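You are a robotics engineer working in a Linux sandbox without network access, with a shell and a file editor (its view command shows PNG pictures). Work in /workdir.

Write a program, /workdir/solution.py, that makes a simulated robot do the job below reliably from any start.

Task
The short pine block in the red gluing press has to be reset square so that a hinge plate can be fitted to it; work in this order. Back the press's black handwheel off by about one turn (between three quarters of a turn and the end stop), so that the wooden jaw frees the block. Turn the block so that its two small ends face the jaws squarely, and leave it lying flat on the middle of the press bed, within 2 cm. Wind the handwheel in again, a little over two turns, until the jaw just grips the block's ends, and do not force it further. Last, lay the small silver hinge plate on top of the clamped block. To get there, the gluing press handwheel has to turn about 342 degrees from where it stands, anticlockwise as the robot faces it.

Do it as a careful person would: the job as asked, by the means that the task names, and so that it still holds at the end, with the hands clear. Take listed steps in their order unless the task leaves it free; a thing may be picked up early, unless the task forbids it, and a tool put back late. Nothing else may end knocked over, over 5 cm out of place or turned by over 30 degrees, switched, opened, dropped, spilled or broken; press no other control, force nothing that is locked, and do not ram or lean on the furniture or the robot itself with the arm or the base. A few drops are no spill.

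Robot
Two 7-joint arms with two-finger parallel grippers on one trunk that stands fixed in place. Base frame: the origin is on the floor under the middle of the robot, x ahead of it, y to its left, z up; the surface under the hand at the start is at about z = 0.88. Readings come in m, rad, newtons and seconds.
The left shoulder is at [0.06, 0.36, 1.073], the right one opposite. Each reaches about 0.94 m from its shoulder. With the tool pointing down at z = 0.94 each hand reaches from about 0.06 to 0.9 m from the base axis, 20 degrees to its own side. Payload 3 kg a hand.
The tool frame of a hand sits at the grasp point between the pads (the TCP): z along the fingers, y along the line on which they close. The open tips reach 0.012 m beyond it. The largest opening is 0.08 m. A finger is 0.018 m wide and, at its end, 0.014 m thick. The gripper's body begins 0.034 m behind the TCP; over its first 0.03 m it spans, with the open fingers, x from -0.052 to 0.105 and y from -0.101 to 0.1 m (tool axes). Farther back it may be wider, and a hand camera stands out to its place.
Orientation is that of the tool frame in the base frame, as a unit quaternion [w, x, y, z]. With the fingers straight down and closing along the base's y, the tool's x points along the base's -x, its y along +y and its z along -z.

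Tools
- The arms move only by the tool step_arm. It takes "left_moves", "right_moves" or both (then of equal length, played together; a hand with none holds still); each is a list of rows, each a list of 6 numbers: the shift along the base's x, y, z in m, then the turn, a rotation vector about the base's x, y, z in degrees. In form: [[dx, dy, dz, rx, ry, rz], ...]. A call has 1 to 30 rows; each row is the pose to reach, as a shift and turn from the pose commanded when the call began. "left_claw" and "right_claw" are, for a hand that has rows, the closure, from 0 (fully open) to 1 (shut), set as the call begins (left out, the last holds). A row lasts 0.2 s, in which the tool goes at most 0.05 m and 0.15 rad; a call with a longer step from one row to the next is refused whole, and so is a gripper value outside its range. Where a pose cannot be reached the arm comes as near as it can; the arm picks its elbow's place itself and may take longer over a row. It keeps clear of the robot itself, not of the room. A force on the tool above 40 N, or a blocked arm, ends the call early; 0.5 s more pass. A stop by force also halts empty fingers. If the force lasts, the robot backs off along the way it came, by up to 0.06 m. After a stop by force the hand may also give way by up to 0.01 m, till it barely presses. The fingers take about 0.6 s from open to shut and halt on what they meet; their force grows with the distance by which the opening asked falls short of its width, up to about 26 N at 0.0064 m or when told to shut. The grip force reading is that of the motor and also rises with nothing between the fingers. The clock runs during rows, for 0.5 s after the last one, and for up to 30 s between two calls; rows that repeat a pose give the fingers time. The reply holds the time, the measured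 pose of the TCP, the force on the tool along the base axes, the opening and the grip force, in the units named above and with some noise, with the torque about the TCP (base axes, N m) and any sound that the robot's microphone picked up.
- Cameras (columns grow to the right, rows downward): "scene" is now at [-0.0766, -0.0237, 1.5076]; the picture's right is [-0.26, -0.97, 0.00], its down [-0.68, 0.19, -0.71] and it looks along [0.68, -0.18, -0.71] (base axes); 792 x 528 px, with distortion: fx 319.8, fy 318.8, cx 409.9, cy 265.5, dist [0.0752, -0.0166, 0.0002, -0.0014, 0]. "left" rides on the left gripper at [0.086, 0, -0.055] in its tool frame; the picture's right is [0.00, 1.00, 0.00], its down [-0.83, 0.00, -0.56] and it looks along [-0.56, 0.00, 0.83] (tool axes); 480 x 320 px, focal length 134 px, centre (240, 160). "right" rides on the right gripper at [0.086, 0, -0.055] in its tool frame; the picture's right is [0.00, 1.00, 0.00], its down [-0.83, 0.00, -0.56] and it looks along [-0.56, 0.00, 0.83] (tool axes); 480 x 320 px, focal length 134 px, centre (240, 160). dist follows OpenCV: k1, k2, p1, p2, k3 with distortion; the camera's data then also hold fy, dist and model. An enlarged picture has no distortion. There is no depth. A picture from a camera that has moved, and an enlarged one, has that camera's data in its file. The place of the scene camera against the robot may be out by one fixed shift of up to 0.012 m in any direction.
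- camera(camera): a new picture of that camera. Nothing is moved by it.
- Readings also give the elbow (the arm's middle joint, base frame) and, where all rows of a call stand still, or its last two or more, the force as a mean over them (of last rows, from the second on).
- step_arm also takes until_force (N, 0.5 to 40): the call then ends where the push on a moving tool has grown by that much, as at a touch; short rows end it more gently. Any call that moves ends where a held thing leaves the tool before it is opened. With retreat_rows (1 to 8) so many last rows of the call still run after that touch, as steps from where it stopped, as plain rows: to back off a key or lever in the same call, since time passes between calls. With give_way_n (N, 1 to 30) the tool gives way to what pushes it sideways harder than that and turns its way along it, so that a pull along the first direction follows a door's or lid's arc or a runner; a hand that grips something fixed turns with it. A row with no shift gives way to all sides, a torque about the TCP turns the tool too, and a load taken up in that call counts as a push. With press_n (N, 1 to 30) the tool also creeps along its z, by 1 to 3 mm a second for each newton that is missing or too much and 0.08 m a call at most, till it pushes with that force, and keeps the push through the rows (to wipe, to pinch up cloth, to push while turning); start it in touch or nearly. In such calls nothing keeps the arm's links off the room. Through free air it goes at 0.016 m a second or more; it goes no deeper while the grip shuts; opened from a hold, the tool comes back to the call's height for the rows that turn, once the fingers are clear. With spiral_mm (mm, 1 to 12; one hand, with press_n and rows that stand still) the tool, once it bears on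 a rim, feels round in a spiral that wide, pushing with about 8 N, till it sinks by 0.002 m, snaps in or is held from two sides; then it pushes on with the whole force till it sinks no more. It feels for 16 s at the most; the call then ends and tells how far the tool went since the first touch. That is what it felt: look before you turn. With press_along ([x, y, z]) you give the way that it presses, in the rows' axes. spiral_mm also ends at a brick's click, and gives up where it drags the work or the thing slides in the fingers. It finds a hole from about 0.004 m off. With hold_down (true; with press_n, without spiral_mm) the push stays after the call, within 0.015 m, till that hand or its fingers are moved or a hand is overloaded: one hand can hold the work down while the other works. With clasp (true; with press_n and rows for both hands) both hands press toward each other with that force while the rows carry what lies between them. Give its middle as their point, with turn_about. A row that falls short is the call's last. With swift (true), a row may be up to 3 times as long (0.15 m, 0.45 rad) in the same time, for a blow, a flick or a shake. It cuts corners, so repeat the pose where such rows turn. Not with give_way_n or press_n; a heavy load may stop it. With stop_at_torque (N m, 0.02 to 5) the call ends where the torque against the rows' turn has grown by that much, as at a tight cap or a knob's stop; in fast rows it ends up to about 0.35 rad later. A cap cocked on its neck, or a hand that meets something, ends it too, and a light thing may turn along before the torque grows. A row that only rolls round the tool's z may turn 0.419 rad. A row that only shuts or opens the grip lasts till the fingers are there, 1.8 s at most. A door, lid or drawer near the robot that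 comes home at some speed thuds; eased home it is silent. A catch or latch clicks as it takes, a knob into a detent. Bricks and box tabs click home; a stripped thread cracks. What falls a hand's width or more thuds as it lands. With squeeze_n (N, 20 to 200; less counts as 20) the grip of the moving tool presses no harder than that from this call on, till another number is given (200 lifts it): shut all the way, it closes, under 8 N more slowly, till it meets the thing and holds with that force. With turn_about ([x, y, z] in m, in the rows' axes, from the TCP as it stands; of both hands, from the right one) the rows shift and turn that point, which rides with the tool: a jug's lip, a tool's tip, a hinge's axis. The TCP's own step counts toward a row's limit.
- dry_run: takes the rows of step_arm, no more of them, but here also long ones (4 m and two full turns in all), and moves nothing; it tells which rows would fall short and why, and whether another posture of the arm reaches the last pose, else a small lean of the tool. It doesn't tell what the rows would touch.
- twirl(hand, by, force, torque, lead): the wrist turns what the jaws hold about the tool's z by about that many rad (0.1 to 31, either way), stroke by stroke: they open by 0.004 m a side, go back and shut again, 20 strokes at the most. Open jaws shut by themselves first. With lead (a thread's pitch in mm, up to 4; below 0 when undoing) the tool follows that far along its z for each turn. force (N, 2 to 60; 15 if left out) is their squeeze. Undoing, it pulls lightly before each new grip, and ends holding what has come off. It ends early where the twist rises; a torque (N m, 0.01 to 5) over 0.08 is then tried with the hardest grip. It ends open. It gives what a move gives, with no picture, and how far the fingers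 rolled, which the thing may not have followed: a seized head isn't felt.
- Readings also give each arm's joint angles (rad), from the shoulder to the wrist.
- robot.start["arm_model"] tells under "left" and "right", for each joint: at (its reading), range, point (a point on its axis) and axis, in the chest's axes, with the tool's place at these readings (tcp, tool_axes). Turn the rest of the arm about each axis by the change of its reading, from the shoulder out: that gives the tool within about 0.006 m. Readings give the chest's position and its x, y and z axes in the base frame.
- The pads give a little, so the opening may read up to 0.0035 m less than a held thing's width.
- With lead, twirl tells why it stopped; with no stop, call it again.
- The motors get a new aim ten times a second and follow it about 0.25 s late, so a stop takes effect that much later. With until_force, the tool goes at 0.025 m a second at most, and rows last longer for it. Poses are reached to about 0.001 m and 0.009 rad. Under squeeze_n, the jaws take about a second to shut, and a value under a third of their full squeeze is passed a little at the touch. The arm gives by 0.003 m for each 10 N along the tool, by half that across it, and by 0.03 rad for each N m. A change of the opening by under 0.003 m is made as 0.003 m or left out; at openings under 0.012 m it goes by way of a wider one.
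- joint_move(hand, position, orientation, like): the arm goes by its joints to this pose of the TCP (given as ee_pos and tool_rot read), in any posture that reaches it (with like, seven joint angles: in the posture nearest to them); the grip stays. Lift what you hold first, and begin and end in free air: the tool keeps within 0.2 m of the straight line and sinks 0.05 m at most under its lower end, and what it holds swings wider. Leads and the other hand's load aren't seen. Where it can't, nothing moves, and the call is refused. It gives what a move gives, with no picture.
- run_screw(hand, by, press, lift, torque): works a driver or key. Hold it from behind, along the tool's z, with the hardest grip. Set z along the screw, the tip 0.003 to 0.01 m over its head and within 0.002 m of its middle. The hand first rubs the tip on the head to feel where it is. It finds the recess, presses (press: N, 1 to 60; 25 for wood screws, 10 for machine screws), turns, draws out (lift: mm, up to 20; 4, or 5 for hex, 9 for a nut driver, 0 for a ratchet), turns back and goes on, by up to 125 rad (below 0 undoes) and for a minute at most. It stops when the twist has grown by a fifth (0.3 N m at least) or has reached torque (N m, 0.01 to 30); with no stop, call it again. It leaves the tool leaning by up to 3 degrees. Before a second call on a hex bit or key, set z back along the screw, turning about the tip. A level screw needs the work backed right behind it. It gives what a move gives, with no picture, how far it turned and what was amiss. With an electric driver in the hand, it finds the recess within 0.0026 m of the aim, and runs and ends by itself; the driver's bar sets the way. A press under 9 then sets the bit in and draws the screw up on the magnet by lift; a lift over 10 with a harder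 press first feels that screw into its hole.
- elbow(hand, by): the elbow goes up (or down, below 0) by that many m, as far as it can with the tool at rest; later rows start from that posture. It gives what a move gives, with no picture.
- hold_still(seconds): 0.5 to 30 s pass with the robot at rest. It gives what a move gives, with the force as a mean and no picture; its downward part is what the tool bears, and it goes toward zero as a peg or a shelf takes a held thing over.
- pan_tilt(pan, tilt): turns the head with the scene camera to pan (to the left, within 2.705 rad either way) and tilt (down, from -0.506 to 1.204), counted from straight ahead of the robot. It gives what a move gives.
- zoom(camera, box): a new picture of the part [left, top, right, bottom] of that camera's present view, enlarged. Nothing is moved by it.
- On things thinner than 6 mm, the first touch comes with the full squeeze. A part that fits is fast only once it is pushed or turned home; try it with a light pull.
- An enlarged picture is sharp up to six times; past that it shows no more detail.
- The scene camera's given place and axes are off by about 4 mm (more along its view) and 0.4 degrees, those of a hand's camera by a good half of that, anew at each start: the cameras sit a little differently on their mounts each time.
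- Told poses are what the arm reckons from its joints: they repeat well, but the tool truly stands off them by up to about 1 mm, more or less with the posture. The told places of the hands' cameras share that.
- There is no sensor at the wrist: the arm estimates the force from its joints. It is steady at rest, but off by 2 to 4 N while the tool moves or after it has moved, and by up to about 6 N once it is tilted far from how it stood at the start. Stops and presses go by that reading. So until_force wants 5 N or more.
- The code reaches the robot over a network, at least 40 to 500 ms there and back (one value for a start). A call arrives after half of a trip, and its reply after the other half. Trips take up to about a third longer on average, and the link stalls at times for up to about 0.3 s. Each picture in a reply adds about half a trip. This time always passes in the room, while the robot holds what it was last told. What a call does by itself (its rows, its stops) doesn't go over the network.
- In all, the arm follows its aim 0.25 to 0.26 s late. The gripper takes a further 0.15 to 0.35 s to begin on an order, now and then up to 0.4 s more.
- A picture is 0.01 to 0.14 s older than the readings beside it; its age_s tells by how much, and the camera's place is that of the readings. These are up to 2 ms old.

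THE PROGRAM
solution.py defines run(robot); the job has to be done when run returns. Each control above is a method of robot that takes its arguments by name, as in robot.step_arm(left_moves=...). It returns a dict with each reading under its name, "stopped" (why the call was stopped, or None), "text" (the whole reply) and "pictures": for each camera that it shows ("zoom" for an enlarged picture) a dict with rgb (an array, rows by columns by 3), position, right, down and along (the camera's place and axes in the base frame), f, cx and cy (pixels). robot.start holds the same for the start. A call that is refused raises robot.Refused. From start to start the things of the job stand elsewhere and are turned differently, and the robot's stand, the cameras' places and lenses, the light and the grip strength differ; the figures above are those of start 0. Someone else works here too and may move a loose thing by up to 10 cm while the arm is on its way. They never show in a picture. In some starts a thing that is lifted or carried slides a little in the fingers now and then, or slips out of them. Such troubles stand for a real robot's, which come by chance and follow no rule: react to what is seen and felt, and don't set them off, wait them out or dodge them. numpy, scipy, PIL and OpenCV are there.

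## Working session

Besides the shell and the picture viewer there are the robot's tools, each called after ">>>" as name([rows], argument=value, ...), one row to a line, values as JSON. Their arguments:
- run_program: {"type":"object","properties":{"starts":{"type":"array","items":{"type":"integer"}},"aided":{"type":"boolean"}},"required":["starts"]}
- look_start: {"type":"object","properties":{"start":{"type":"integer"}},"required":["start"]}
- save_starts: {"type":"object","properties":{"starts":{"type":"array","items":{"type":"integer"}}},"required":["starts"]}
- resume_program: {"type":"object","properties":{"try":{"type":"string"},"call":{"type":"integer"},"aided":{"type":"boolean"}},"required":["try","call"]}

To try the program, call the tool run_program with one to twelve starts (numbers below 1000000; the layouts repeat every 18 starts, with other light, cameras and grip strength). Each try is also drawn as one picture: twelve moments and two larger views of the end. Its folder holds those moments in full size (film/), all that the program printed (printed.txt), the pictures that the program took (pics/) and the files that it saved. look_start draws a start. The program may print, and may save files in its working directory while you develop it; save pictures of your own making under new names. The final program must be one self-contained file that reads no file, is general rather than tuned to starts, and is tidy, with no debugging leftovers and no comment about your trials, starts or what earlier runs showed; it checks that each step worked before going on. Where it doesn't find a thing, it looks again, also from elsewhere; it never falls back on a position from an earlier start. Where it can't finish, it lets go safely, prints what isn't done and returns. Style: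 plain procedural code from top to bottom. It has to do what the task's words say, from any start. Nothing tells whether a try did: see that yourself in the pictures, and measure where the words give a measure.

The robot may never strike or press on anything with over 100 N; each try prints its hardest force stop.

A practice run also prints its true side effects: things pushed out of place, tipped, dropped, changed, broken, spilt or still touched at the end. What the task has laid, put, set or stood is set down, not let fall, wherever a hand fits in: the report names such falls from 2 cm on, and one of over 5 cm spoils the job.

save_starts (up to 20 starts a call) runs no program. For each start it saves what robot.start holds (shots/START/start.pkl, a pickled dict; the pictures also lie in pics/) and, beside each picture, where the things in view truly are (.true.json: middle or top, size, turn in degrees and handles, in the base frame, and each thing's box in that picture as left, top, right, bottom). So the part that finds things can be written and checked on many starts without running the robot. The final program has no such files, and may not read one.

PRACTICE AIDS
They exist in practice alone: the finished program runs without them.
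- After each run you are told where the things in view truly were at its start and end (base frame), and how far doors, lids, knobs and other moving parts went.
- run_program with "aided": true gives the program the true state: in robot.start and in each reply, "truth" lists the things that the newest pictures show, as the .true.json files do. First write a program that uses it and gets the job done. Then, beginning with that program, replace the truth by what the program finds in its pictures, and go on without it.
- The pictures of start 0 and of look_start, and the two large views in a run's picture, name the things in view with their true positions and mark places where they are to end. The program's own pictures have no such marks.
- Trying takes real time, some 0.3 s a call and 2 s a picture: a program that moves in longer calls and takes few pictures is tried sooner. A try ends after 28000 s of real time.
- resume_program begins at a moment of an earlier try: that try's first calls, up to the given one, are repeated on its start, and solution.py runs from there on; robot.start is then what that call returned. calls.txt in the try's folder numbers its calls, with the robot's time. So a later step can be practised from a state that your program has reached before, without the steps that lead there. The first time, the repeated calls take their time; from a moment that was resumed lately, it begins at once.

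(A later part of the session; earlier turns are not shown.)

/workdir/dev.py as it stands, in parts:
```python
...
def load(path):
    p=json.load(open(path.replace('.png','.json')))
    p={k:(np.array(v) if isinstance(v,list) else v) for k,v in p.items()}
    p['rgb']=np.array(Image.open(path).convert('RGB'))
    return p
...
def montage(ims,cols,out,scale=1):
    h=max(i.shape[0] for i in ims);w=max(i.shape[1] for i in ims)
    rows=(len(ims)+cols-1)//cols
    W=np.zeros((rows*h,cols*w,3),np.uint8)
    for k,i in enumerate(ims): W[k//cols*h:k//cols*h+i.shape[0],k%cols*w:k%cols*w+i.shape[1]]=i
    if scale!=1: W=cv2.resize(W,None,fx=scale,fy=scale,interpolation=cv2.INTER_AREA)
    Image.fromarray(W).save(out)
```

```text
truly, at the start (base frame, m): gluing press handwheel middle [0.228, -0.057, 0.952], turned to 432.0 degrees (shut 0.0, open 1080.0); pine offcut middle [0.518, -0.005, 0.916], turned 26.0 degrees; gluing press bed top [0.513, -0.05, 0.9], turned -90.0 degrees; hinge plate middle [0.424, 0.081, 0.885], turned -118.0 degrees; compressor switch middle [0.698, 0.1, 1.08], turned to -7.0 degrees (shut -7.0, open 7.0); front right screw middle [0.42, 0.289, 0.982], turned to 0.0 degrees (shut 0.0, open 1800.0); compressor regulator middle [0.69, 0.055, 1.13], turned to -0.0 degrees (shut 0.0, open 180.0); compressor drain valve middle [0.665, 0.203, 0.935], turned to -0.0 degrees (shut 0.0, open 90.0); cork sanding block middle [0.405, 0.2, 0.896], turned 8.0 degrees; thin packers drawer middle [0.795, 0.219, 1.226], slid to 0.0 (shut 0.0, open 0.13); compressor relief pull middle [0.662, -0.02, 1.01], slid to -0.0 (shut 0.0, open 0.008); thick packers drawer middle [0.795, 0.083, 1.226], slid to -0.0 (shut 0.0, open 0.13); brown plugs drawer middle [0.795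, 0.219, 1.307], slid to 0.0 (shut 0.0, open 0.13); coach screws drawer middle [0.795, 0.083, 1.307], slid to 0.0 (shut 0.0, open 0.13); odd fixings drawer middle [0.795, -0.053, 1.226], slid to 0.0 (shut 0.0, open 0.13); gluing press jaw middle [0.453, -0.05, 0.922], slid to 0.012 (shut 0.0, open 0.03)
truly, at the end (base frame, m): gluing press handwheel middle [0.228, -0.057, 0.952], turned to 432.0 degrees (shut 0.0, open 1080.0); pine offcut middle [0.518, -0.005, 0.916], turned 26.0 degrees; gluing press bed top [0.513, -0.05, 0.9], turned -90.0 degrees; hinge plate middle [0.424, 0.081, 0.885], turned -118.0 degrees; front right screw middle [0.42, 0.289, 0.982], turned to 0.0 degrees (shut 0.0, open 1800.0); air clamp ram middle [0.4, -0.74, 0.968], slid to -0.0 (shut 0.0, open 0.045); cork sanding block middle [0.405, 0.2, 0.896], turned 8.0 degrees; glue brush middle [0.358, -0.512, 0.887], turned 80.0 degrees; air clamp valve middle [0.397, -0.835, 0.943], turned to 0.0 degrees (shut 0.0, open 90.0); glue pot switch middle [0.546, -0.468, 0.906], turned to -7.0 degrees (shut -7.0, open 7.0); gluing press jaw middle [0.453, -0.05, 0.922], slid to 0.012 (shut 0.0, open 0.03); battery charger middle [0.6, -0.75, 0.902], turned -90.0 degrees; compressor regulator middle [0.69, 0.055, 1.13], turned to -0.0 degrees (shut 0.0, open 180.0); front left screw middle [0.42, 0.551, 0.982], turned to 0.0 degrees (shut 0.0, open 1800.0); compressor switch middle [0.698, 0.1, 1.08], turned to -7.0 degrees (shut -7.0, open 7.0)
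truly, parts that move: gluing press handwheel turns from 0 (shut) to 1080 (open) degrees: 432 at the start, 432 to 432 on the way, 432 at the end; compressor switch turns from -7 (shut) to 7 (open) degrees: -7 at the start, -7 to -7 on the way, -7 at the end; front right screw turns from 0 (shut) to 1800 (open) degrees: 0 at the start, 0 to 0 on the way, 0 at the end; compressor regulator turns from 0 (shut) to 180 (open) degrees: -0 at the start, -0 to -0 on the way, -0 at the end; compressor drain valve turns from 0 (shut) to 90 (open) degrees: -0 at the start, -0 to -0 on the way, -0 at the end; thin packers drawer slides from 0 (shut) to 130 (open) mm: 0 at the start, 0 to 0 on the way, 0 at the end; compressor relief pull slides from 0 (shut) to 8 (open) mm: -0 at the start, -0 to -0 on the way, -0 at the end; thick packers drawer slides from 0 (shut) to 130 (open) mm: -0 at the start, -0 to -0 on the way, -0 at the end
Traceback (most recent call last):
  File "solution.py", line 101, in run
    swing_arm(job,'left',PIVOT+[-0.1,0.06,0.16],forward(0),CRANK_POSTURE)
    ~~~~~~~~~^^^^^^^^^^^^^^^^^^^^^^^^^^^^^^^^^^^^^^^^^^^^^^^^^^^^^^^^^^^^
  File "solution.py", line 64, in swing_arm
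    job["reading"] = job["robot"].joint_move(hand=hand, position=(to_base.apply(place) + job["site"][:3]).tolist(),
                     ~~~~~~~~~~~~~~~~~~~~~~~^^^^^^^^^^^^^^^^^^^^^^^^^^^^^^^^^^^^^^^^^^^^^^^^^^^^^^^^^^^^^^^^^^^^^^^
Refused: it found no way there; nothing moved

start 5: the program ran to its end; ended at 51 s after 24 calls; force stops 0; side effects: none; picture: runs/011_start5/film.png
truly, at the start (base frame, m): gluing press handwheel middle [0.278, -0.107, 0.952], turned to 432.0 degrees (shut 0.0, open 1080.0); pine offcut middle [0.568, -0.055, 0.916], turned 26.0 degrees; gluing press bed top [0.563, -0.1, 0.9], turned -90.0 degrees; hinge plate middle [0.605, 0.078, 0.885], turned -121.0 degrees; front right screw middle [0.47, 0.239, 0.982], turned to 0.0 degrees (shut 0.0, open 1800.0); front right screw thread middle [0.47, 0.239, 0.962], slid to 0.0 (shut 0.0, open 0.015); cork sanding block middle [0.468, 0.15, 0.896], turned 8.0 degrees; gluing press jaw middle [0.503, -0.1, 0.922], slid to 0.012 (shut 0.0, open 0.03); glue pot switch middle [0.596, -0.518, 0.906], turned to -7.0 degrees (shut -7.0, open 7.0); compressor relief pull middle [0.712, -0.07, 1.01], slid to -0.0 (shut 0.0, open 0.008); compressor fan middle [0.825, -0.096, 1.12], turned to 0.0 degrees (shut 0.0, open 360.0); odd fixings drawer middle [0.845, -0.103, 1.226], slid to 0.0 (shut 0.0, open 0.13); glue brush middle [0.408, -0.562, 0.887], turned 80.0 degrees; compressor regulator middle [0.74, 0.005, 1.13], turned to -0.0 degrees (shut 0.0, open 180.0); glue pot plug middle [0.913, -0.27, 1.059], turned -90.0 degrees; drill bits drawer middle [0.845, -0.103, 1.307], slid to -0.0 (shut 0.0, open 0.13)
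truly, at the end (base frame, m): gluing press handwheel middle [0.278, -0.107, 0.952], turned to 432.0 degrees (shut 0.0, open 1080.0); pine offcut middle [0.568, -0.055, 0.916], turned 26.0 degrees; gluing press bed top [0.563, -0.1, 0.9], turned -90.0 degrees; hinge plate middle [0.605, 0.078, 0.885], turned -121.0 degrees; front right screw middle [0.47, 0.239, 0.982], turned to 0.0 degrees (shut 0.0, open 1800.0); cork sanding block middle [0.468, 0.15, 0.896], turned 8.0 degrees; air clamp ram middle [0.45, -0.79, 0.968], slid to -0.0 (shut 0.0, open 0.045); glue brush middle [0.408, -0.562, 0.887], turned 80.0 degrees; glue pot switch middle [0.596, -0.518, 0.906], turned to -7.0 degrees (shut -7.0, open 7.0); gluing press jaw middle [0.503, -0.1, 0.922], slid to 0.012 (shut 0.0, open 0.03); compressor regulator middle [0.74, 0.005, 1.13], turned to -0.0 degrees (shut 0.0, open 180.0); air clamp valve middle [0.447, -0.885, 0.943], turned to 0.0 degrees (shut 0.0, open 90.0); compressor switch middle [0.748, 0.05, 1.08], turned to -7.0 degrees (shut -7.0, open 7.0); front left screw middle [0.47, 0.501, 0.982], turned to 0.0 degrees (shut 0.0, open 1800.0); front left screw thread middle [0.47, 0.501, 0.962], slid to 0.0 (shut 0.0, open 0.015); compressor drain valve middle [0.715, 0.153, 0.935], turned to -0.0 degrees (shut 0.0, open 90.0)
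truly, parts that move: gluing press handwheel turns from 0 (shut) to 1080 (open) degrees: 432 at the start, 432 to 432 on the way, 432 at the end; front right screw turns from 0 (shut) to 1800 (open) degrees: 0 at the start, 0 to 0 on the way, 0 at the end; front right screw thread slides from 0 (shut) to 15 (open) mm: 0 at the start, 0 to 0 on the way, 0 at the end; gluing press jaw slides from 0 (shut) to 30 (open) mm: 12 at the start, 12 to 12 on the way, 12 at the end; glue pot switch turns from -7 (shut) to 7 (open) degrees: -7 at the start, -7 to -7 on the way, -7 at the end; compressor relief pull slides from 0 (shut) to 8 (open) mm: -0 at the start, -0 to -0 on the way, -0 at the end; compressor fan turns from 0 (shut) to 360 (open) degrees: 0 at the start, 0 to 0 on the way, 0 at the end; odd fixings drawer slides from 0 (shut) to 130 (open) mm: 0 at the start, 0 to 0 on the way, 0 at the end
11111111111 [0.503, -0.639, 0.059, 2.34, 0.035, 1.445, 0.541]

start 6: the program ran to its end; ended at 58 s after 24 calls; force stops 0; side effects: none; picture: runs/011_start6/film.png
truly, at the start (base frame, m): gluing press handwheel middle [0.278, -0.107, 0.952], turned to 432.0 degrees (shut 0.0, open 1080.0); pine offcut middle [0.568, -0.055, 0.916], turned 26.0 degrees; gluing press bed top [0.563, -0.1, 0.9], turned -90.0 degrees; hinge plate middle [0.461, -0.208, 0.885], turned -70.0 degrees; cork sanding block middle [0.39, 0.032, 0.896], turned 8.0 degrees; gluing press jaw middle [0.503, -0.1, 0.922], slid to 0.012 (shut 0.0, open 0.03); glue brush middle [0.408, -0.562, 0.887], turned 80.0 degrees; glue pot switch middle [0.596, -0.518, 0.906], turned to -7.0 degrees (shut -7.0, open 7.0); compressor regulator middle [0.74, 0.005, 1.13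], turned to -0.0 degrees (shut 0.0, open 180.0); compressor switch middle [0.748, 0.05, 1.08], turned to -7.0 degrees (shut -7.0, open 7.0); compressor relief pull middle [0.712, -0.07, 1.01], slid to -0.0 (shut 0.0, open 0.008)
truly, at the end (base frame, m): gluing press handwheel middle [0.278, -0.107, 0.952], turned to 432.0 degrees (shut 0.0, open 1080.0); pine offcut middle [0.568, -0.055, 0.916], turned 26.0 degrees; gluing press bed top [0.563, -0.1, 0.9], turned -90.0 degrees; hinge plate middle [0.461, -0.208, 0.885], turned -70.0 degrees; cork sanding block middle [0.39, 0.032, 0.896], turned 8.0 degrees; air clamp ram middle [0.45, -0.79, 0.968], slid to -0.0 (shut 0.0, open 0.045); glue brush middle [0.408, -0.562, 0.887], turned 80.0 degrees; glue pot switch middle [0.596, -0.518, 0.906], turned to -7.0 degrees (shut -7.0, open 7.0); gluing press jaw middle [0.503, -0.1, 0.922], slid to 0.012 (shut 0.0, open 0.03); compressor regulator middle [0.74, 0.005, 1.13], turned to -0.0 degrees (shut 0.0, open 180.0); air clamp valve middle [0.447, -0.885, 0.943], turned to 0.0 degrees (shut 0.0, open 90.0); compressor switch middle [0.748, 0.05, 1.08], turned to -7.0 degrees (shut -7.0, open 7.0); compressor drain valve middle [0.715, 0.153, 0.935], turned to -0.0 degrees (shut 0.0, open 90.0)
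truly, parts that move: gluing press handwheel turns from 0 (shut) to 1080 (open) degrees: 432 at the start, 432 to 432 on the way, 432 at the end; gluing press jaw slides from 0 (shut) to 30 (open) mm: 12 at the start, 12 to 12 on the way, 12 at the end; glue pot switch turns from -7 (shut) to 7 (open) degrees: -7 at the start, -7 to -7 on the way, -7 at the end; compressor regulator turns from 0 (shut) to 180 (open) degrees: -0 at the start, -0 to -0 on the way, -0 at the end; compressor switch turns from -7 (shut) to 7 (open) degrees: -7 at the start, -7 to -7 on the way, -7 at the end; compressor relief pull slides from 0 (shut) to 8 (open) mm: -0 at the start, -0 to -0 on the way, -0 at the end; air clamp ram slides from 0 (shut) to 45 (open) mm: -0 at the start, -0 to -0 on the way, -0 at the end; air clamp valve turns from 0 (shut) to 90 (open) degrees: 0 at the start, 0 to 0 on the way, 0 at the end
11111111111 [0.365, -0.621, 0.187, 2.316, 0.11, 1.442, 0.497]

start 7: the program ran to its end; ended at 52 s after 24 calls; force stops 0; side effects: none; picture: runs/011_start7/film.png
truly, at the start (base frame, m): gluing press handwheel middle [0.278, -0.057, 0.952], turned to 432.0 degrees (shut 0.0, open 1080.0); pine offcut middle [0.568, -0.005, 0.916], turned 26.0 degrees; gluing press bed top [0.563, -0.05, 0.9], turned -90.0 degrees; hinge plate middle [0.694, 0.151, 0.885], turned 142.0 degrees; front right screw middle [0.47, 0.289, 0.982], turned to 0.0 degrees (shut 0.0, open 1800.0); cork sanding block middle [0.503, 0.2, 0.896], turned 8.0 degrees; compressor switch middle [0.748, 0.1, 1.08], turned to -7.0 degrees (shut -7.0, open 7.0); compressor drain valve middle [0.715, 0.203, 0.935], turned to -0.0 degrees (shut 0.0, open 90.0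); compressor regulator middle [0.74, 0.055, 1.13], turned to -0.0 degrees (shut 0.0, open 180.0); thin packers drawer middle [0.845, 0.219, 1.226], slid to 0.0 (shut 0.0, open 0.13); gluing press jaw middle [0.503, -0.05, 0.922], slid to 0.012 (shut 0.0, open 0.03); compressor relief pull middle [0.712, -0.02, 1.01], slid to -0.0 (shut 0.0, open 0.008); brown plugs drawer middle [0.845, 0.219, 1.307], slid to 0.0 (shut 0.0, open 0.13); compressor fan middle [0.825, -0.046, 1.12], turned to 0.0 degrees (shut 0.0, open 360.0); thick packers drawer middle [0.845, 0.083, 1.226], slid to -0.0 (shut 0.0, open 0.13); odd fixings drawer middle [0.845, -0.053, 1.226], slid to 0.0 (shut 0.0, open 0.13)
truly, at the end (base frame, m): gluing press handwheel middle [0.278, -0.057, 0.952], turned to 432.0 degrees (shut 0.0, open 1080.0); pine offcut middle [0.568, -0.005, 0.916], turned 26.0 degrees; gluing press bed top [0.563, -0.05, 0.9], turned -90.0 degrees; hinge plate middle [0.694, 0.151, 0.885], turned 142.0 degrees; front right screw middle [0.47, 0.289, 0.982], turned to 0.0 degrees (shut 0.0, open 1800.0); air clamp ram middle [0.45, -0.74, 0.968], slid to -0.0 (shut 0.0, open 0.045); cork sanding block middle [0.503, 0.2, 0.896], turned 8.0 degrees; glue brush middle [0.408, -0.512, 0.887], turned 80.0 degrees; air clamp valve middle [0.447, -0.835, 0.943], turned to 0.0 degrees (shut 0.0, open 90.0); gluing press jaw middle [0.503, -0.05, 0.922], slid to 0.012 (shut 0.0, open 0.03); glue pot switch middle [0.596, -0.468, 0.906], turned to -7.0 degrees (shut -7.0, open 7.0); compressor regulator middle [0.74, 0.055, 1.13], turned to -0.0 degrees (shut 0.0, open 180.0); compressor switch middle [0.748, 0.1, 1.08], turned to -7.0 degrees (shut -7.0, open 7.0); front left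 screw middle [0.47, 0.551, 0.982], turned to 0.0 degrees (shut 0.0, open 1800.0); front left screw thread middle [0.47, 0.551, 0.962], slid to 0.0 (shut 0.0, open 0.015); battery charger middle [0.65, -0.75, 0.902], turned -90.0 degrees
truly, parts that move: gluing press handwheel turns from 0 (shut) to 1080 (open) degrees: 432 at the start, 432 to 432 on the way, 432 at the end; front right screw turns from 0 (shut) to 1800 (open) degrees: 0 at the start, 0 to 0 on the way, 0 at the end; compressor switch turns from -7 (shut) to 7 (open) degrees: -7 at the start, -7 to -7 on the way, -7 at the end; compressor drain valve turns from 0 (shut) to 90 (open) degrees: -0 at the start, -0 to -0 on the way, -0 at the end; compressor regulator turns from 0 (shut) to 180 (open) degrees: -0 at the start, -0 to -0 on the way, -0 at the end; thin packers drawer slides from 0 (shut) to 130 (open) mm: 0 at the start, 0 to 0 on the way, 0 at the end; gluing press jaw slides from 0 (shut) to 30 (open) mm: 12 at the start, 12 to 12 on the way, 12 at the end; compressor relief pull slides from 0 (shut) to 8 (open) mm: -0 at the start, -0 to -0 on the way, -0 at the end
11111111111 [0.077, -0.75, 0.312, 2.379, 0.213, 1.492, 0.288]

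start 8: the program ran to its end; ended at 59 s after 24 calls; force stops 0; side effects: none; picture: runs/011_start8/film.png
truly, at the start (base frame, m): gluing press handwheel middle [0.328, -0.107, 0.952], turned to 432.0 degrees (shut 0.0, open 1080.0); pine offcut middle [0.618, -0.055, 0.916], turned 26.0 degrees; gluing press bed top [0.613, -0.1, 0.9], turned -90.0 degrees; hinge plate middle [0.388, 0.025, 0.885], turned -38.0 degrees; compressor switch middle [0.798, 0.05, 1.08], turned to -7.0 degrees (shut -7.0, open 7.0); compressor regulator middle [0.79, 0.005, 1.13], turned to -0.0 degrees (shut 0.0, open 180.0); back right screw middle [0.64, 0.239, 0.967], turned to 1800.0 degrees (shut 0.0, open 1800.0); front right screw middle [0.52, 0.239, 0.982], turned to 0.0 degrees (shut 0.0, open 1800.0); compressor drain valve middle [0.765, 0.153, 0.935], turned to -0.0 degrees (shut 0.0, open 90.0); compressor relief pull middle [0.762, -0.07, 1.01], slid to -0.0 (shut 0.0, open 0.008); thick packers drawer middle [0.895, 0.033, 1.226], slid to -0.0 (shut 0.0, open 0.13); glue brush middle [0.458, -0.562, 0.887], turned 80.0 degrees; glue pot switch middle [0.646, -0.518, 0.906], turned to -7.0 degrees (shut -7.0, open 7.0); steel knobs drawer middle [0.895, 0.305, 1.226], slid to 0.0 (shut 0.0, open 0.13); cork sanding block middle [0.44, 0.116, 0.896], turned 8.0 degrees; gluing press jaw middle [0.553, -0.1, 0.922], slid to 0.012 (shut 0.0, open 0.03)
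truly, at the end (base frame, m): gluing press handwheel middle [0.328, -0.107, 0.952], turned to 432.0 degrees (shut 0.0, open 1080.0); pine offcut middle [0.618, -0.055, 0.916], turned 26.0 degrees; gluing press bed top [0.613, -0.1, 0.9], turned -90.0 degrees; hinge plate middle [0.388, 0.025, 0.885], turned -38.0 degrees; front right screw middle [0.52, 0.239, 0.982], turned to 0.0 degrees (shut 0.0, open 1800.0); cork sanding block middle [0.44, 0.116, 0.896], turned 8.0 degrees; back right screw middle [0.64, 0.239, 0.967], turned to 1800.0 degrees (shut 0.0, open 1800.0); air clamp ram middle [0.5, -0.79, 0.968], slid to -0.0 (shut 0.0, open 0.045); glue brush middle [0.458, -0.562, 0.887], turned 80.0 degrees; gluing press jaw middle [0.553, -0.1, 0.922], slid to 0.012 (shut 0.0, open 0.03); compressor regulator middle [0.79, 0.005, 1.13], turned to -0.0 degrees (shut 0.0, open 180.0); glue pot switch middle [0.646, -0.518, 0.906], turned to -7.0 degrees (shut -7.0, open 7.0); compressor switch middle [0.798, 0.05, 1.08], turned to -7.0 degrees (shut -7.0, open 7.0); air clamp valve middle [0.497, -0.885, 0.943], turned to 0.0 degrees (shut 0.0, open 90.0); compressor drain valve middle [0.765, 0.153, 0.935], turned to -0.0 degrees (shut 0.0, open 90.0)
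truly, parts that move: gluing press handwheel turns from 0 (shut) to 1080 (open) degrees: 432 at the start, 432 to 432 on the way, 432 at the end; compressor switch turns from -7 (shut) to 7 (open) degrees: -7 at the start, -7 to -7 on the way, -7 at the end; compressor regulator turns from 0 (shut) to 180 (open) degrees: -0 at the start, -0 to -0 on the way, -0 at the end; back right screw turns from 0 (shut) to 1800 (open) degrees: 1800 at the start, 1800 to 1800 on the way, 1800 at the end; front right screw turns from 0 (shut) to 1800 (open) degrees: 0 at the start, 0 to 0 on the way, 0 at the end; compressor drain valve turns from 0 (shut) to 90 (open) degrees: -0 at the start, -0 to -0 on the way, -0 at the end; compressor relief pull slides from 0 (shut) to 8 (open) mm: -0 at the start, -0 to -0 on the way, -0 at the end; thick packers drawer slides from 0 (shut) to 130 (open) mm: -0 at the start, -0 to -0 on the way, -0 at the end
11111011111 [-0.028, -0.571, 0.419, 2.243, 0.223, 1.429, 0.302]

start 9: the program ran to its end; ended at 57 s after 24 calls; force stops 0; side effects: none; picture: runs/011_start9/film.png
truly, at the start (base frame, m): gluing press handwheel middle [0.278, -0.107, 0.952], turned to 432.0 degrees (shut 0.0, open 1080.0); pine offcut middle [0.568, -0.055, 0.916], turned 26.0 degrees; gluing press bed top [0.563, -0.1, 0.9], turned -90.0 degrees; hinge plate middle [0.377, 0.065, 0.885], turned -91.0 degrees; compressor switch middle [0.748, 0.05, 1.08], turned to -7.0 degrees (shut -7.0, open 7.0); compressor regulator middle [0.74, 0.005, 1.13], turned to -0.0 degrees (shut 0.0, open 180.0); thick packers drawer middle [0.845, 0.033, 1.226], slid to -0.0 (shut 0.0, open 0.13); back right screw middle [0.59, 0.239, 0.967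], turned to 1800.0 degrees (shut 0.0, open 1800.0); compressor drain valve middle [0.715, 0.153, 0.935], turned to -0.0 degrees (shut 0.0, open 90.0); glue pot switch middle [0.596, -0.518, 0.906], turned to -7.0 degrees (shut -7.0, open 7.0); coach screws drawer middle [0.845, 0.033, 1.307], slid to 0.0 (shut 0.0, open 0.13); steel knobs drawer middle [0.845, 0.305, 1.226], slid to 0.0 (shut 0.0, open 0.13); compressor relief pull middle [0.712, -0.07, 1.01], slid to -0.0 (shut 0.0, open 0.008); compressor fan middle [0.825, -0.096, 1.12], turned to 0.0 degrees (shut 0.0, open 360.0); brackets drawer middle [0.845, 0.033, 1.388], slid to 0.0 (shut 0.0, open 0.13); odd fixings drawer middle [0.845, -0.103, 1.226], slid to 0.0 (shut 0.0, open 0.13)
truly, at the end (base frame, m): gluing press handwheel middle [0.278, -0.107, 0.952], turned to 432.0 degrees (shut 0.0, open 1080.0); pine offcut middle [0.568, -0.055, 0.916], turned 26.0 degrees; gluing press bed top [0.563, -0.1, 0.9], turned -90.0 degrees; hinge plate middle [0.377, 0.065, 0.885], turned -91.0 degrees; cork sanding block middle [0.465, 0.15, 0.896], turned 8.0 degrees; air clamp ram middle [0.45, -0.79, 0.968], slid to -0.0 (shut 0.0, open 0.045); back right screw middle [0.59, 0.239, 0.967], turned to 1800.0 degrees (shut 0.0, open 1800.0); glue brush middle [0.408, -0.562, 0.887], turned 80.0 degrees; glue pot switch middle [0.596, -0.518, 0.906], turned to -7.0 degrees (shut -7.0, open 7.0); gluing press jaw middle [0.503, -0.1, 0.922], slid to 0.012 (shut 0.0, open 0.03); air clamp valve middle [0.447, -0.885, 0.943], turned to 0.0 degrees (shut 0.0, open 90.0); compressor regulator middle [0.74, 0.005, 1.13], turned to -0.0 degrees (shut 0.0, open 180.0); compressor switch middle [0.748, 0.05, 1.08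], turned to -7.0 degrees (shut -7.0, open 7.0); compressor drain valve middle [0.715, 0.153, 0.935], turned to -0.0 degrees (shut 0.0, open 90.0)
truly, parts that move: gluing press handwheel turns from 0 (shut) to 1080 (open) degrees: 432 at the start, 432 to 432 on the way, 432 at the end; compressor switch turns from -7 (shut) to 7 (open) degrees: -7 at the start, -7 to -7 on the way, -7 at the end; compressor regulator turns from 0 (shut) to 180 (open) degrees: -0 at the start, -0 to -0 on the way, -0 at the end; thick packers drawer slides from 0 (shut) to 130 (open) mm: -0 at the start, -0 to -0 on the way, -0 at the end; back right screw turns from 0 (shut) to 1800 (open) degrees: 1800 at the start, 1800 to 1800 on the way, 1800 at the end; compressor drain valve turns from 0 (shut) to 90 (open) degrees: -0 at the start, -0 to -0 on the way, -0 at the end; glue pot switch turns from -7 (shut) to 7 (open) degrees: -7 at the start, -7 to -7 on the way, -7 at the end; coach screws drawer slides from 0 (shut) to 130 (open) mm: 0 at the start, 0 to 0 on the way, 0 at the end
11111011111 [0.145, -0.621, 0.354, 2.292, 0.202, 1.44, 0.412]

start 11: the program crashed; ended at 46 s after 20 calls; force stops 0; side effects: none; picture: runs/011_start11/film.png
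truly, at the start (base frame, m): gluing press handwheel middle [0.228, -0.057, 0.952], turned to 432.0 degrees (shut 0.0, open 1080.0); pine offcut middle [0.517, -0.105, 0.916], turned 26.0 degrees; gluing press bed top [0.513, -0.05, 0.9], turned -90.0 degrees; hinge plate middle [0.617, 0.212, 0.885], turned -126.0 degrees; glue pot switch middle [0.546, -0.468, 0.906], turned to -7.0 degrees (shut -7.0, open 7.0); compressor regulator middle [0.69, 0.055, 1.13], turned to -0.0 degrees (shut 0.0, open 180.0); compressor switch middle [0.698, 0.1, 1.08], turned to -7.0 degrees (shut -7.0, open 7.0); front right screw middle [0.42, 0.289, 0.982], turned to 0.0 degrees (shut 0.0, open 1800.0); front right screw thread middle [0.42, 0.289, 0.962], slid to 0.0 (shut 0.0, open 0.015); back right screw middle [0.54, 0.289, 0.967], turned to 1800.0 degrees (shut 0.0, open 1800.0); cork sanding block middle [0.467, 0.2, 0.896], turned 8.0 degrees; compressor relief pull middle [0.662, -0.02, 1.01], slid to -0.0 (shut 0.0, open 0.008); glue pot cord middle [0.805, -0.281, 0.916]; glue pot plug middle [0.863, -0.22, 1.059], turned -90.0 degrees; gluing press jaw middle [0.453, -0.05, 0.922], slid to 0.012 (shut 0.0, open 0.03); compressor drain valve middle [0.665, 0.203, 0.935], turned to -0.0 degrees (shut 0.0, open 90.0)
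truly, at the end (base frame, m): gluing press handwheel middle [0.228, -0.057, 0.952], turned to 432.0 degrees (shut 0.0, open 1080.0); pine offcut middle [0.517, -0.105, 0.916], turned 26.0 degrees; gluing press bed top [0.513, -0.05, 0.9], turned -90.0 degrees; hinge plate middle [0.617, 0.212, 0.885], turned -126.0 degrees; front right screw middle [0.42, 0.289, 0.982], turned to 0.0 degrees (shut 0.0, open 1800.0); front right screw thread middle [0.42, 0.289, 0.962], slid to 0.0 (shut 0.0, open 0.015); air clamp ram middle [0.4, -0.74, 0.968], slid to -0.0 (shut 0.0, open 0.045); back right screw middle [0.54, 0.289, 0.967], turned to 1800.0 degrees (shut 0.0, open 1800.0); cork sanding block middle [0.467, 0.2, 0.896], turned 8.0 degrees; glue brush middle [0.358, -0.512, 0.887], turned 80.0 degrees; air clamp valve middle [0.397, -0.835, 0.943], turned to 0.0 degrees (shut 0.0, open 90.0); glue pot switch middle [0.546, -0.468, 0.906], turned to -7.0 degrees (shut -7.0, open 7.0); gluing press jaw middle [0.453, -0.05, 0.922], slid to 0.012 (shut 0.0, open 0.03); battery charger middle [0.6, -0.75, 0.902], turned -90.0 degrees; compressor regulator middle [0.69, 0.055, 1.13], turned to -0.0 degrees (shut 0.0, open 180.0); compressor switch middle [0.698, 0.1, 1.08], turned to -7.0 degrees (shut -7.0, open 7.0)
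truly, parts that move: gluing press handwheel turns from 0 (shut) to 1080 (open) degrees: 432 at the start, 432 to 432 on the way, 432 at the end; glue pot switch turns from -7 (shut) to 7 (open) degrees: -7 at the start, -7 to -7 on the way, -7 at the end; compressor regulator turns from 0 (shut) to 180 (open) degrees: -0 at the start, -0 to -0 on the way, -0 at the end; compressor switch turns from -7 (shut) to 7 (open) degrees: -7 at the start, -7 to -7 on the way, -7 at the end; front right screw turns from 0 (shut) to 1800 (open) degrees: 0 at the start, 0 to 0 on the way, 0 at the end; front right screw thread slides from 0 (shut) to 15 (open) mm: 0 at the start, 0 to 0 on the way, 0 at the end; back right screw turns from 0 (shut) to 1800 (open) degrees: 1800 at the start, 1800 to 1800 on the way, 1800 at the end; compressor relief pull slides from 0 (shut) to 8 (open) mm: -0 at the start, -0 to -0 on the way, -0 at the end
Traceback (most recent call last):
  File "solution.py", line 101, in run
    swing_arm(job,'left',PIVOT+[-0.1,0.06,0.16],forward(0),CRANK_POSTURE)
    ~~~~~~~~~^^^^^^^^^^^^^^^^^^^^^^^^^^^^^^^^^^^^^^^^^^^^^^^^^^^^^^^^^^^^
  File "solution.py", line 64, in swing_arm
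    job["reading"] = job["robot"].joint_move(hand=hand, position=(to_base.apply(place) + job["site"][:3]).tolist(),
                     ~~~~~~~~~~~~~~~~~~~~~~~^^^^^^^^^^^^^^^^^^^^^^^^^^^^^^^^^^^^^^^^^^^^^^^^^^^^^^^^^^^^^^^^^^^^^^^
Refused: it found no way there; nothing moved

start 13: the program crashed; ended at 44 s after 20 calls; force stops 0; side effects: none; picture: runs/011_start13/film.png
truly, at the start (base frame, m): gluing press handwheel middle [0.228, -0.107, 0.952], turned to 432.0 degrees (shut 0.0, open 1080.0); pine offcut middle [0.518, -0.055, 0.916], turned 26.0 degrees; gluing press bed top [0.513, -0.1, 0.9], turned -90.0 degrees; hinge plate middle [0.631, 0.099, 0.885], turned -128.0 degrees; compressor switch middle [0.698, 0.05, 1.08], turned to -7.0 degrees (shut -7.0, open 7.0); compressor regulator middle [0.69, 0.005, 1.13], turned to -0.0 degrees (shut 0.0, open 180.0); back right screw middle [0.54, 0.239, 0.967], turned to 1800.0 degrees (shut 0.0, open 1800.0); compressor drain valve middle [0.665, 0.153, 0.935], turned to -0.0 degrees (shut 0.0, open 90.0); compressor relief pull middle [0.662, -0.07, 1.01], slid to -0.0 (shut 0.0, open 0.008); thick packers drawer middle [0.795, 0.033, 1.226], slid to -0.0 (shut 0.0, open 0.13); brown plugs drawer middle [0.795, 0.169, 1.307], slid to 0.0 (shut 0.0, open 0.13); compressor fan middle [0.775, -0.096, 1.12], turned to 0.0 degrees (shut 0.0, open 360.0); coach screws drawer middle [0.795, 0.033, 1.307], slid to 0.0 (shut 0.0, open 0.13); carpenter pencil middle [0.78, 0.099, 0.884], turned 70.0 degrees; cork sanding block middle [0.372, 0.15, 0.896], turned 8.0 degrees; gluing press jaw middle [0.453, -0.1, 0.922], slid to 0.012 (shut 0.0, open 0.03)
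truly, at the end (base frame, m): gluing press handwheel middle [0.228, -0.107, 0.952], turned to 432.0 degrees (shut 0.0, open 1080.0); pine offcut middle [0.518, -0.055, 0.916], turned 26.0 degrees; gluing press bed top [0.513, -0.1, 0.9], turned -90.0 degrees; hinge plate middle [0.631, 0.099, 0.885], turned -128.0 degrees; cork sanding block middle [0.372, 0.15, 0.896], turned 8.0 degrees; air clamp ram middle [0.4, -0.79, 0.968], slid to -0.0 (shut 0.0, open 0.045); back right screw middle [0.54, 0.239, 0.967], turned to 1800.0 degrees (shut 0.0, open 1800.0); glue brush middle [0.358, -0.562, 0.887], turned 80.0 degrees; gluing press jaw middle [0.453, -0.1, 0.922], slid to 0.012 (shut 0.0, open 0.03); compressor regulator middle [0.69, 0.005, 1.13], turned to -0.0 degrees (shut 0.0, open 180.0); air clamp valve middle [0.397, -0.885, 0.943], turned to 0.0 degrees (shut 0.0, open 90.0); compressor switch middle [0.698, 0.05, 1.08], turned to -7.0 degrees (shut -7.0, open 7.0); battery charger middle [0.6, -0.8, 0.902], turned -90.0 degrees; compressor drain valve middle [0.665, 0.153, 0.935], turned to -0.0 degrees (shut 0.0, open 90.0)
truly, parts that move: gluing press handwheel turns from 0 (shut) to 1080 (open) degrees: 432 at the start, 432 to 432 on the way, 432 at the end; compressor switch turns from -7 (shut) to 7 (open) degrees: -7 at the start, -7 to -7 on the way, -7 at the end; compressor regulator turns from 0 (shut) to 180 (open) degrees: -0 at the start, -0 to -0 on the way, -0 at the end; back right screw turns from 0 (shut) to 1800 (open) degrees: 1800 at the start, 1800 to 1800 on the way, 1800 at the end; compressor drain valve turns from 0 (shut) to 90 (open) degrees: -0 at the start, -0 to -0 on the way, -0 at the end; compressor relief pull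 slides from 0 (shut) to 8 (open) mm: -0 at the start, -0 to -0 on the way, -0 at the end; thick packers drawer slides from 0 (shut) to 130 (open) mm: -0 at the start, -0 to -0 on the way, -0 at the end; brown plugs drawer slides from 0 (shut) to 130 (open) mm: 0 at the start, 0 to 0 on the way, 0 at the end
Traceback (most recent call last):
  File "solution.py", line 101, in run
    swing_arm(job,'left',PIVOT+[-0.1,0.06,0.16],forward(0),CRANK_POSTURE)
    ~~~~~~~~~^^^^^^^^^^^^^^^^^^^^^^^^^^^^^^^^^^^^^^^^^^^^^^^^^^^^^^^^^^^^
  File "solution.py", line 64, in swing_arm
    job["reading"] = job["robot"].joint_move(hand=hand, position=(to_base.apply(place) + job["site"][:3]).tolist(),
                     ~~~~~~~~~~~~~~~~~~~~~~~^^^^^^^^^^^^^^^^^^^^^^^^^^^^^^^^^^^^^^^^^^^^^^^^^^^^^^^^^^^^^^^^^^^^^^^
Refused: it found no way there; nothing moved

start 15: the program ran to its end; ended at 54 s after 24 calls; force stops 0; side effects: none; picture: runs/011_start15/film.png
truly, at the start (base frame, m): gluing press handwheel middle [0.278, -0.157, 0.952], turned to 432.0 degrees (shut 0.0, open 1080.0); pine offcut middle [0.568, -0.105, 0.916], turned 26.0 degrees; gluing press bed top [0.563, -0.15, 0.9], turned -90.0 degrees; hinge plate middle [0.651, -0.025, 0.885], turned 18.0 degrees; compressor switch middle [0.748, 0.0, 1.08], turned to -7.0 degrees (shut -7.0, open 7.0); compressor regulator middle [0.74, -0.045, 1.13], turned to -0.0 degrees (shut 0.0, open 180.0); back right screw middle [0.59, 0.189, 0.967], turned to 1800.0 degrees (shut 0.0, open 1800.0); compressor relief pull middle [0.712, -0.12, 1.01], slid to -0.0 (shut 0.0, open 0.008); front right screw middle [0.47, 0.189, 0.982], turned to 0.0 degrees (shut 0.0, open 1800.0); compressor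 drain valve middle [0.715, 0.103, 0.935], turned to -0.0 degrees (shut 0.0, open 90.0); front right screw thread middle [0.47, 0.189, 0.962], slid to 0.0 (shut 0.0, open 0.015); gluing press jaw middle [0.503, -0.15, 0.922], slid to 0.012 (shut 0.0, open 0.03); cork sanding block middle [0.39, 0.024, 0.896], turned 8.0 degrees; glue pot switch middle [0.596, -0.568, 0.906], turned to -7.0 degrees (shut -7.0, open 7.0); glue brush middle [0.408, -0.612, 0.887], turned 80.0 degrees; carpenter pencil middle [0.83, 0.049, 0.884], turned 70.0 degrees
truly, at the end (base frame, m): gluing press handwheel middle [0.278, -0.157, 0.952], turned to 432.0 degrees (shut 0.0, open 1080.0); pine offcut middle [0.568, -0.105, 0.916], turned 26.0 degrees; gluing press bed top [0.563, -0.15, 0.9], turned -90.0 degrees; hinge plate middle [0.651, -0.025, 0.885], turned 18.0 degrees; front right screw middle [0.47, 0.189, 0.982], turned to 0.0 degrees (shut 0.0, open 1800.0); front right screw thread middle [0.47, 0.189, 0.962], slid to 0.0 (shut 0.0, open 0.015); cork sanding block middle [0.39, 0.024, 0.896], turned 8.0 degrees; back right screw middle [0.59, 0.189, 0.967], turned to 1800.0 degrees (shut 0.0, open 1800.0); glue brush middle [0.408, -0.612, 0.887], turned 80.0 degrees; air clamp ram middle [0.45, -0.84, 0.968], slid to -0.0 (shut 0.0, open 0.045); gluing press jaw middle [0.503, -0.15, 0.922], slid to 0.012 (shut 0.0, open 0.03); compressor regulator middle [0.74, -0.045, 1.13], turned to -0.0 degrees (shut 0.0, open 180.0); compressor switch middle [0.748, 0.0, 1.08], turned to -7.0 degrees (shut -7.0, open 7.0); compressor drain valve middle [0.715, 0.103, 0.935], turned to -0.0 degrees (shut 0.0, open 90.0)
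truly, parts that move: gluing press handwheel turns from 0 (shut) to 1080 (open) degrees: 432 at the start, 432 to 432 on the way, 432 at the end; compressor switch turns from -7 (shut) to 7 (open) degrees: -7 at the start, -7 to -7 on the way, -7 at the end; compressor regulator turns from 0 (shut) to 180 (open) degrees: -0 at the start, -0 to -0 on the way, -0 at the end; back right screw turns from 0 (shut) to 1800 (open) degrees: 1800 at the start, 1800 to 1800 on the way, 1800 at the end; compressor relief pull slides from 0 (shut) to 8 (open) mm: -0 at the start, -0 to -0 on the way, -0 at the end; front right screw turns from 0 (shut) to 1800 (open) degrees: 0 at the start, 0 to 0 on the way, 0 at the end; compressor drain valve turns from 0 (shut) to 90 (open) degrees: -0 at the start, -0 to -0 on the way, -0 at the end; front right screw thread slides from 0 (shut) to 15 (open) mm: 0 at the start, 0 to 0 on the way, 0 at the end
11111011111 [0.518, -0.527, 0.168, 2.255, 0.087, 1.405, 0.646]
```

```bash
cd /workdir
sed -n '/^def run/,$p' runs/006_start13/solution.py; cut -c1-230 runs/006_start13/printed.txt | head -12; cat kin.py | head -40; python -c "
from dev import *
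fs=sorted(glob.glob('runs/011_start15/pics/*zoom.png'));print(fs)
montage([cv2.resize(load(f)['rgb'],(480,320)) for f in fs],3,'v/a.png')"
```

```text
def run(robot):
    note(robot.start)
    pv=np.array(truth(robot.start)['gluing press handwheel']['pivot'])
    def H(a,x=-0.06): 
        a=np.radians(a); return pv+[x,-0.045*np.sin(a),0.045*np.cos(a)]
    jm(robot,'right',[0.48,-0.45,1.17],ori(0,0),[-1.57,0.1,1.4,2.2,0,1.3,0]);show('right')
    go(robot,'left',[([0.35,0.15,1.2],ori(0,0))])
    p=pv+[-0.06,0.06,0.16]
    jm(robot,'left',p,O(0),[1.0,0.4,0.6,2.4,-1.6,1.7,-0.4])
    X=-0.09
    go(robot,'left',[(H(0,X),O(0))],claw=0.6);show('left')
    def dry(pts,tag):
        p0,r0=CMD['left']
        r=robot.dry_run(left_moves=[list(map(float,p-p0))+list(map(float,(r*r0.inv()).as_rotvec(degrees=True))) for p,r in pts])
        print(tag,r['text'])
    for X in (-0.06,-0.09):
        dry([(H(a,X),O(a)) for a in range(0,-131,-10)],'out ccw')
        dry([(H(a,X),O(a)) for a in range(0,131,10)],'out cw')
        dry([(H(a+180,X),O(a)) for a in range(0,-131,-10)],'in ccw')
        dry([(H(a+180,X),O(a)) for a in range(0,131,10)],'in cw')
        dry([(H(60,X),O(a)) for a in range(0,61,10)]+[(H(60,X),O(a)) for a in range(60,-121,-10)],'reset60')
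        dry([(H(-120,X),O(a)) for a in range(0,61,10)]+[(H(-120,X),O(a)) for a in range(60,-121,-10)],'reset240')
    show('right')
    robot.camera(camera='scene')
 2.7 [ 0.4802 -0.4499  1.1703] err [0.2 0.1 0.3] [-0.1146  0.     -0.1146] F [-0.6, -0.6, 0.1] [0.19, 0.17, 0.01] gap 0.08 0.1 [-1.133, -0.592, 0.738, 2.222, 0.389, 1.395, -0.555]
 10.8 [ 0.14   -0.0999  0.9957] err [0.  0.1 0.7] [-0.1621  0.      0.    ] F [-0.3, 0.5, 1.8] [0.26, 0.18, 0.0] gap 0.0324 0.0 [1.41, 0.3, 0.475, 2.318, -1.384, 1.836, -0.506]
out ccw every row is in reach
out cw every row is in reach
in ccw every row is in reach
in cw every row is in reach
reset60 every row is in reach
reset240 every row is in reach
out ccw left hand would fall short: row 10 (row 10: the arm would meet the robot's body; short by 0.003 m and 0.07 rad; another posture of the arm reaches the last pose)
out cw every row is in reach
in ccw every row is in reach
in cw left hand would fall short: row 10 (row 10: the arm would meet the robot's body; short by 0.003 m and 0.07 rad; another posture of the arm reaches the last pose)
import numpy as np, pickle
from scipy.spatial.transform import Rotation as R
from scipy.optimize import least_squares
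S=pickle.load(open('/workdir/shots/0/start.pkl','rb'))
def rot(a,t):
    x,y,z=a;c,s=np.cos(t),np.sin(t);K=np.array([[0,-z,y],[z,0,-x],[-y,x,0]])
    return np.eye(3)+s*K+(1-c)*K@K
def fk(hand,q,full=False):
    m=S['arm_model'][hand];M=np.eye(3);t=np.array(S['chest position'],float);pts=[];ax=[]
    for p,a,q0,qi in zip(m['point'],m['axis'],m['at'],q):
        p=np.array(p);a=np.array(a)/np.linalg.norm(a)
        pts.append(M@p+t);ax.append(M@a)
        Q=rot(a,qi-q0);t=t+M@(p-Q@p);M=M@Q
    P=M@np.array(m['tcp'])+t;A=M@np.array(m['tool_axes']).T
    return (P,A,np.array(pts),np.array(ax)) if full else (P,A)
def ik(hand,P,A,q0,w=0.002):
    rg=np.array(S['arm_model'][hand]['range'])
    def f(q):
        p,a=fk(hand,q);return np.r_[p-P,0.3*R.from_matrix(A.T@a).as_rotvec(),w*(q-q0)]
    r=least_squares(f,np.clip(q0,rg[:,0]+1e-3,rg[:,1]-1e-3),bounds=(rg[:,0],rg[:,1]))
    return r.x,np.linalg.norm(r.fun[:6])
['runs/011_start15/pics/005_zoom.png', 'runs/011_start15/pics/008_zoom.png', 'runs/011_start15/pics/011_zoom.png', 'runs/011_start15/pics/013_zoom.png', 'runs/011_start15/pics/016_zoom.png', 'runs/011_start15/pics/019_zoom.png', 'runs/011_start15/pics/021_zoom.png', 'runs/011_start15/pics/024_zoom.png', 'runs/011_start15/pics/029_zoom.png']
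```

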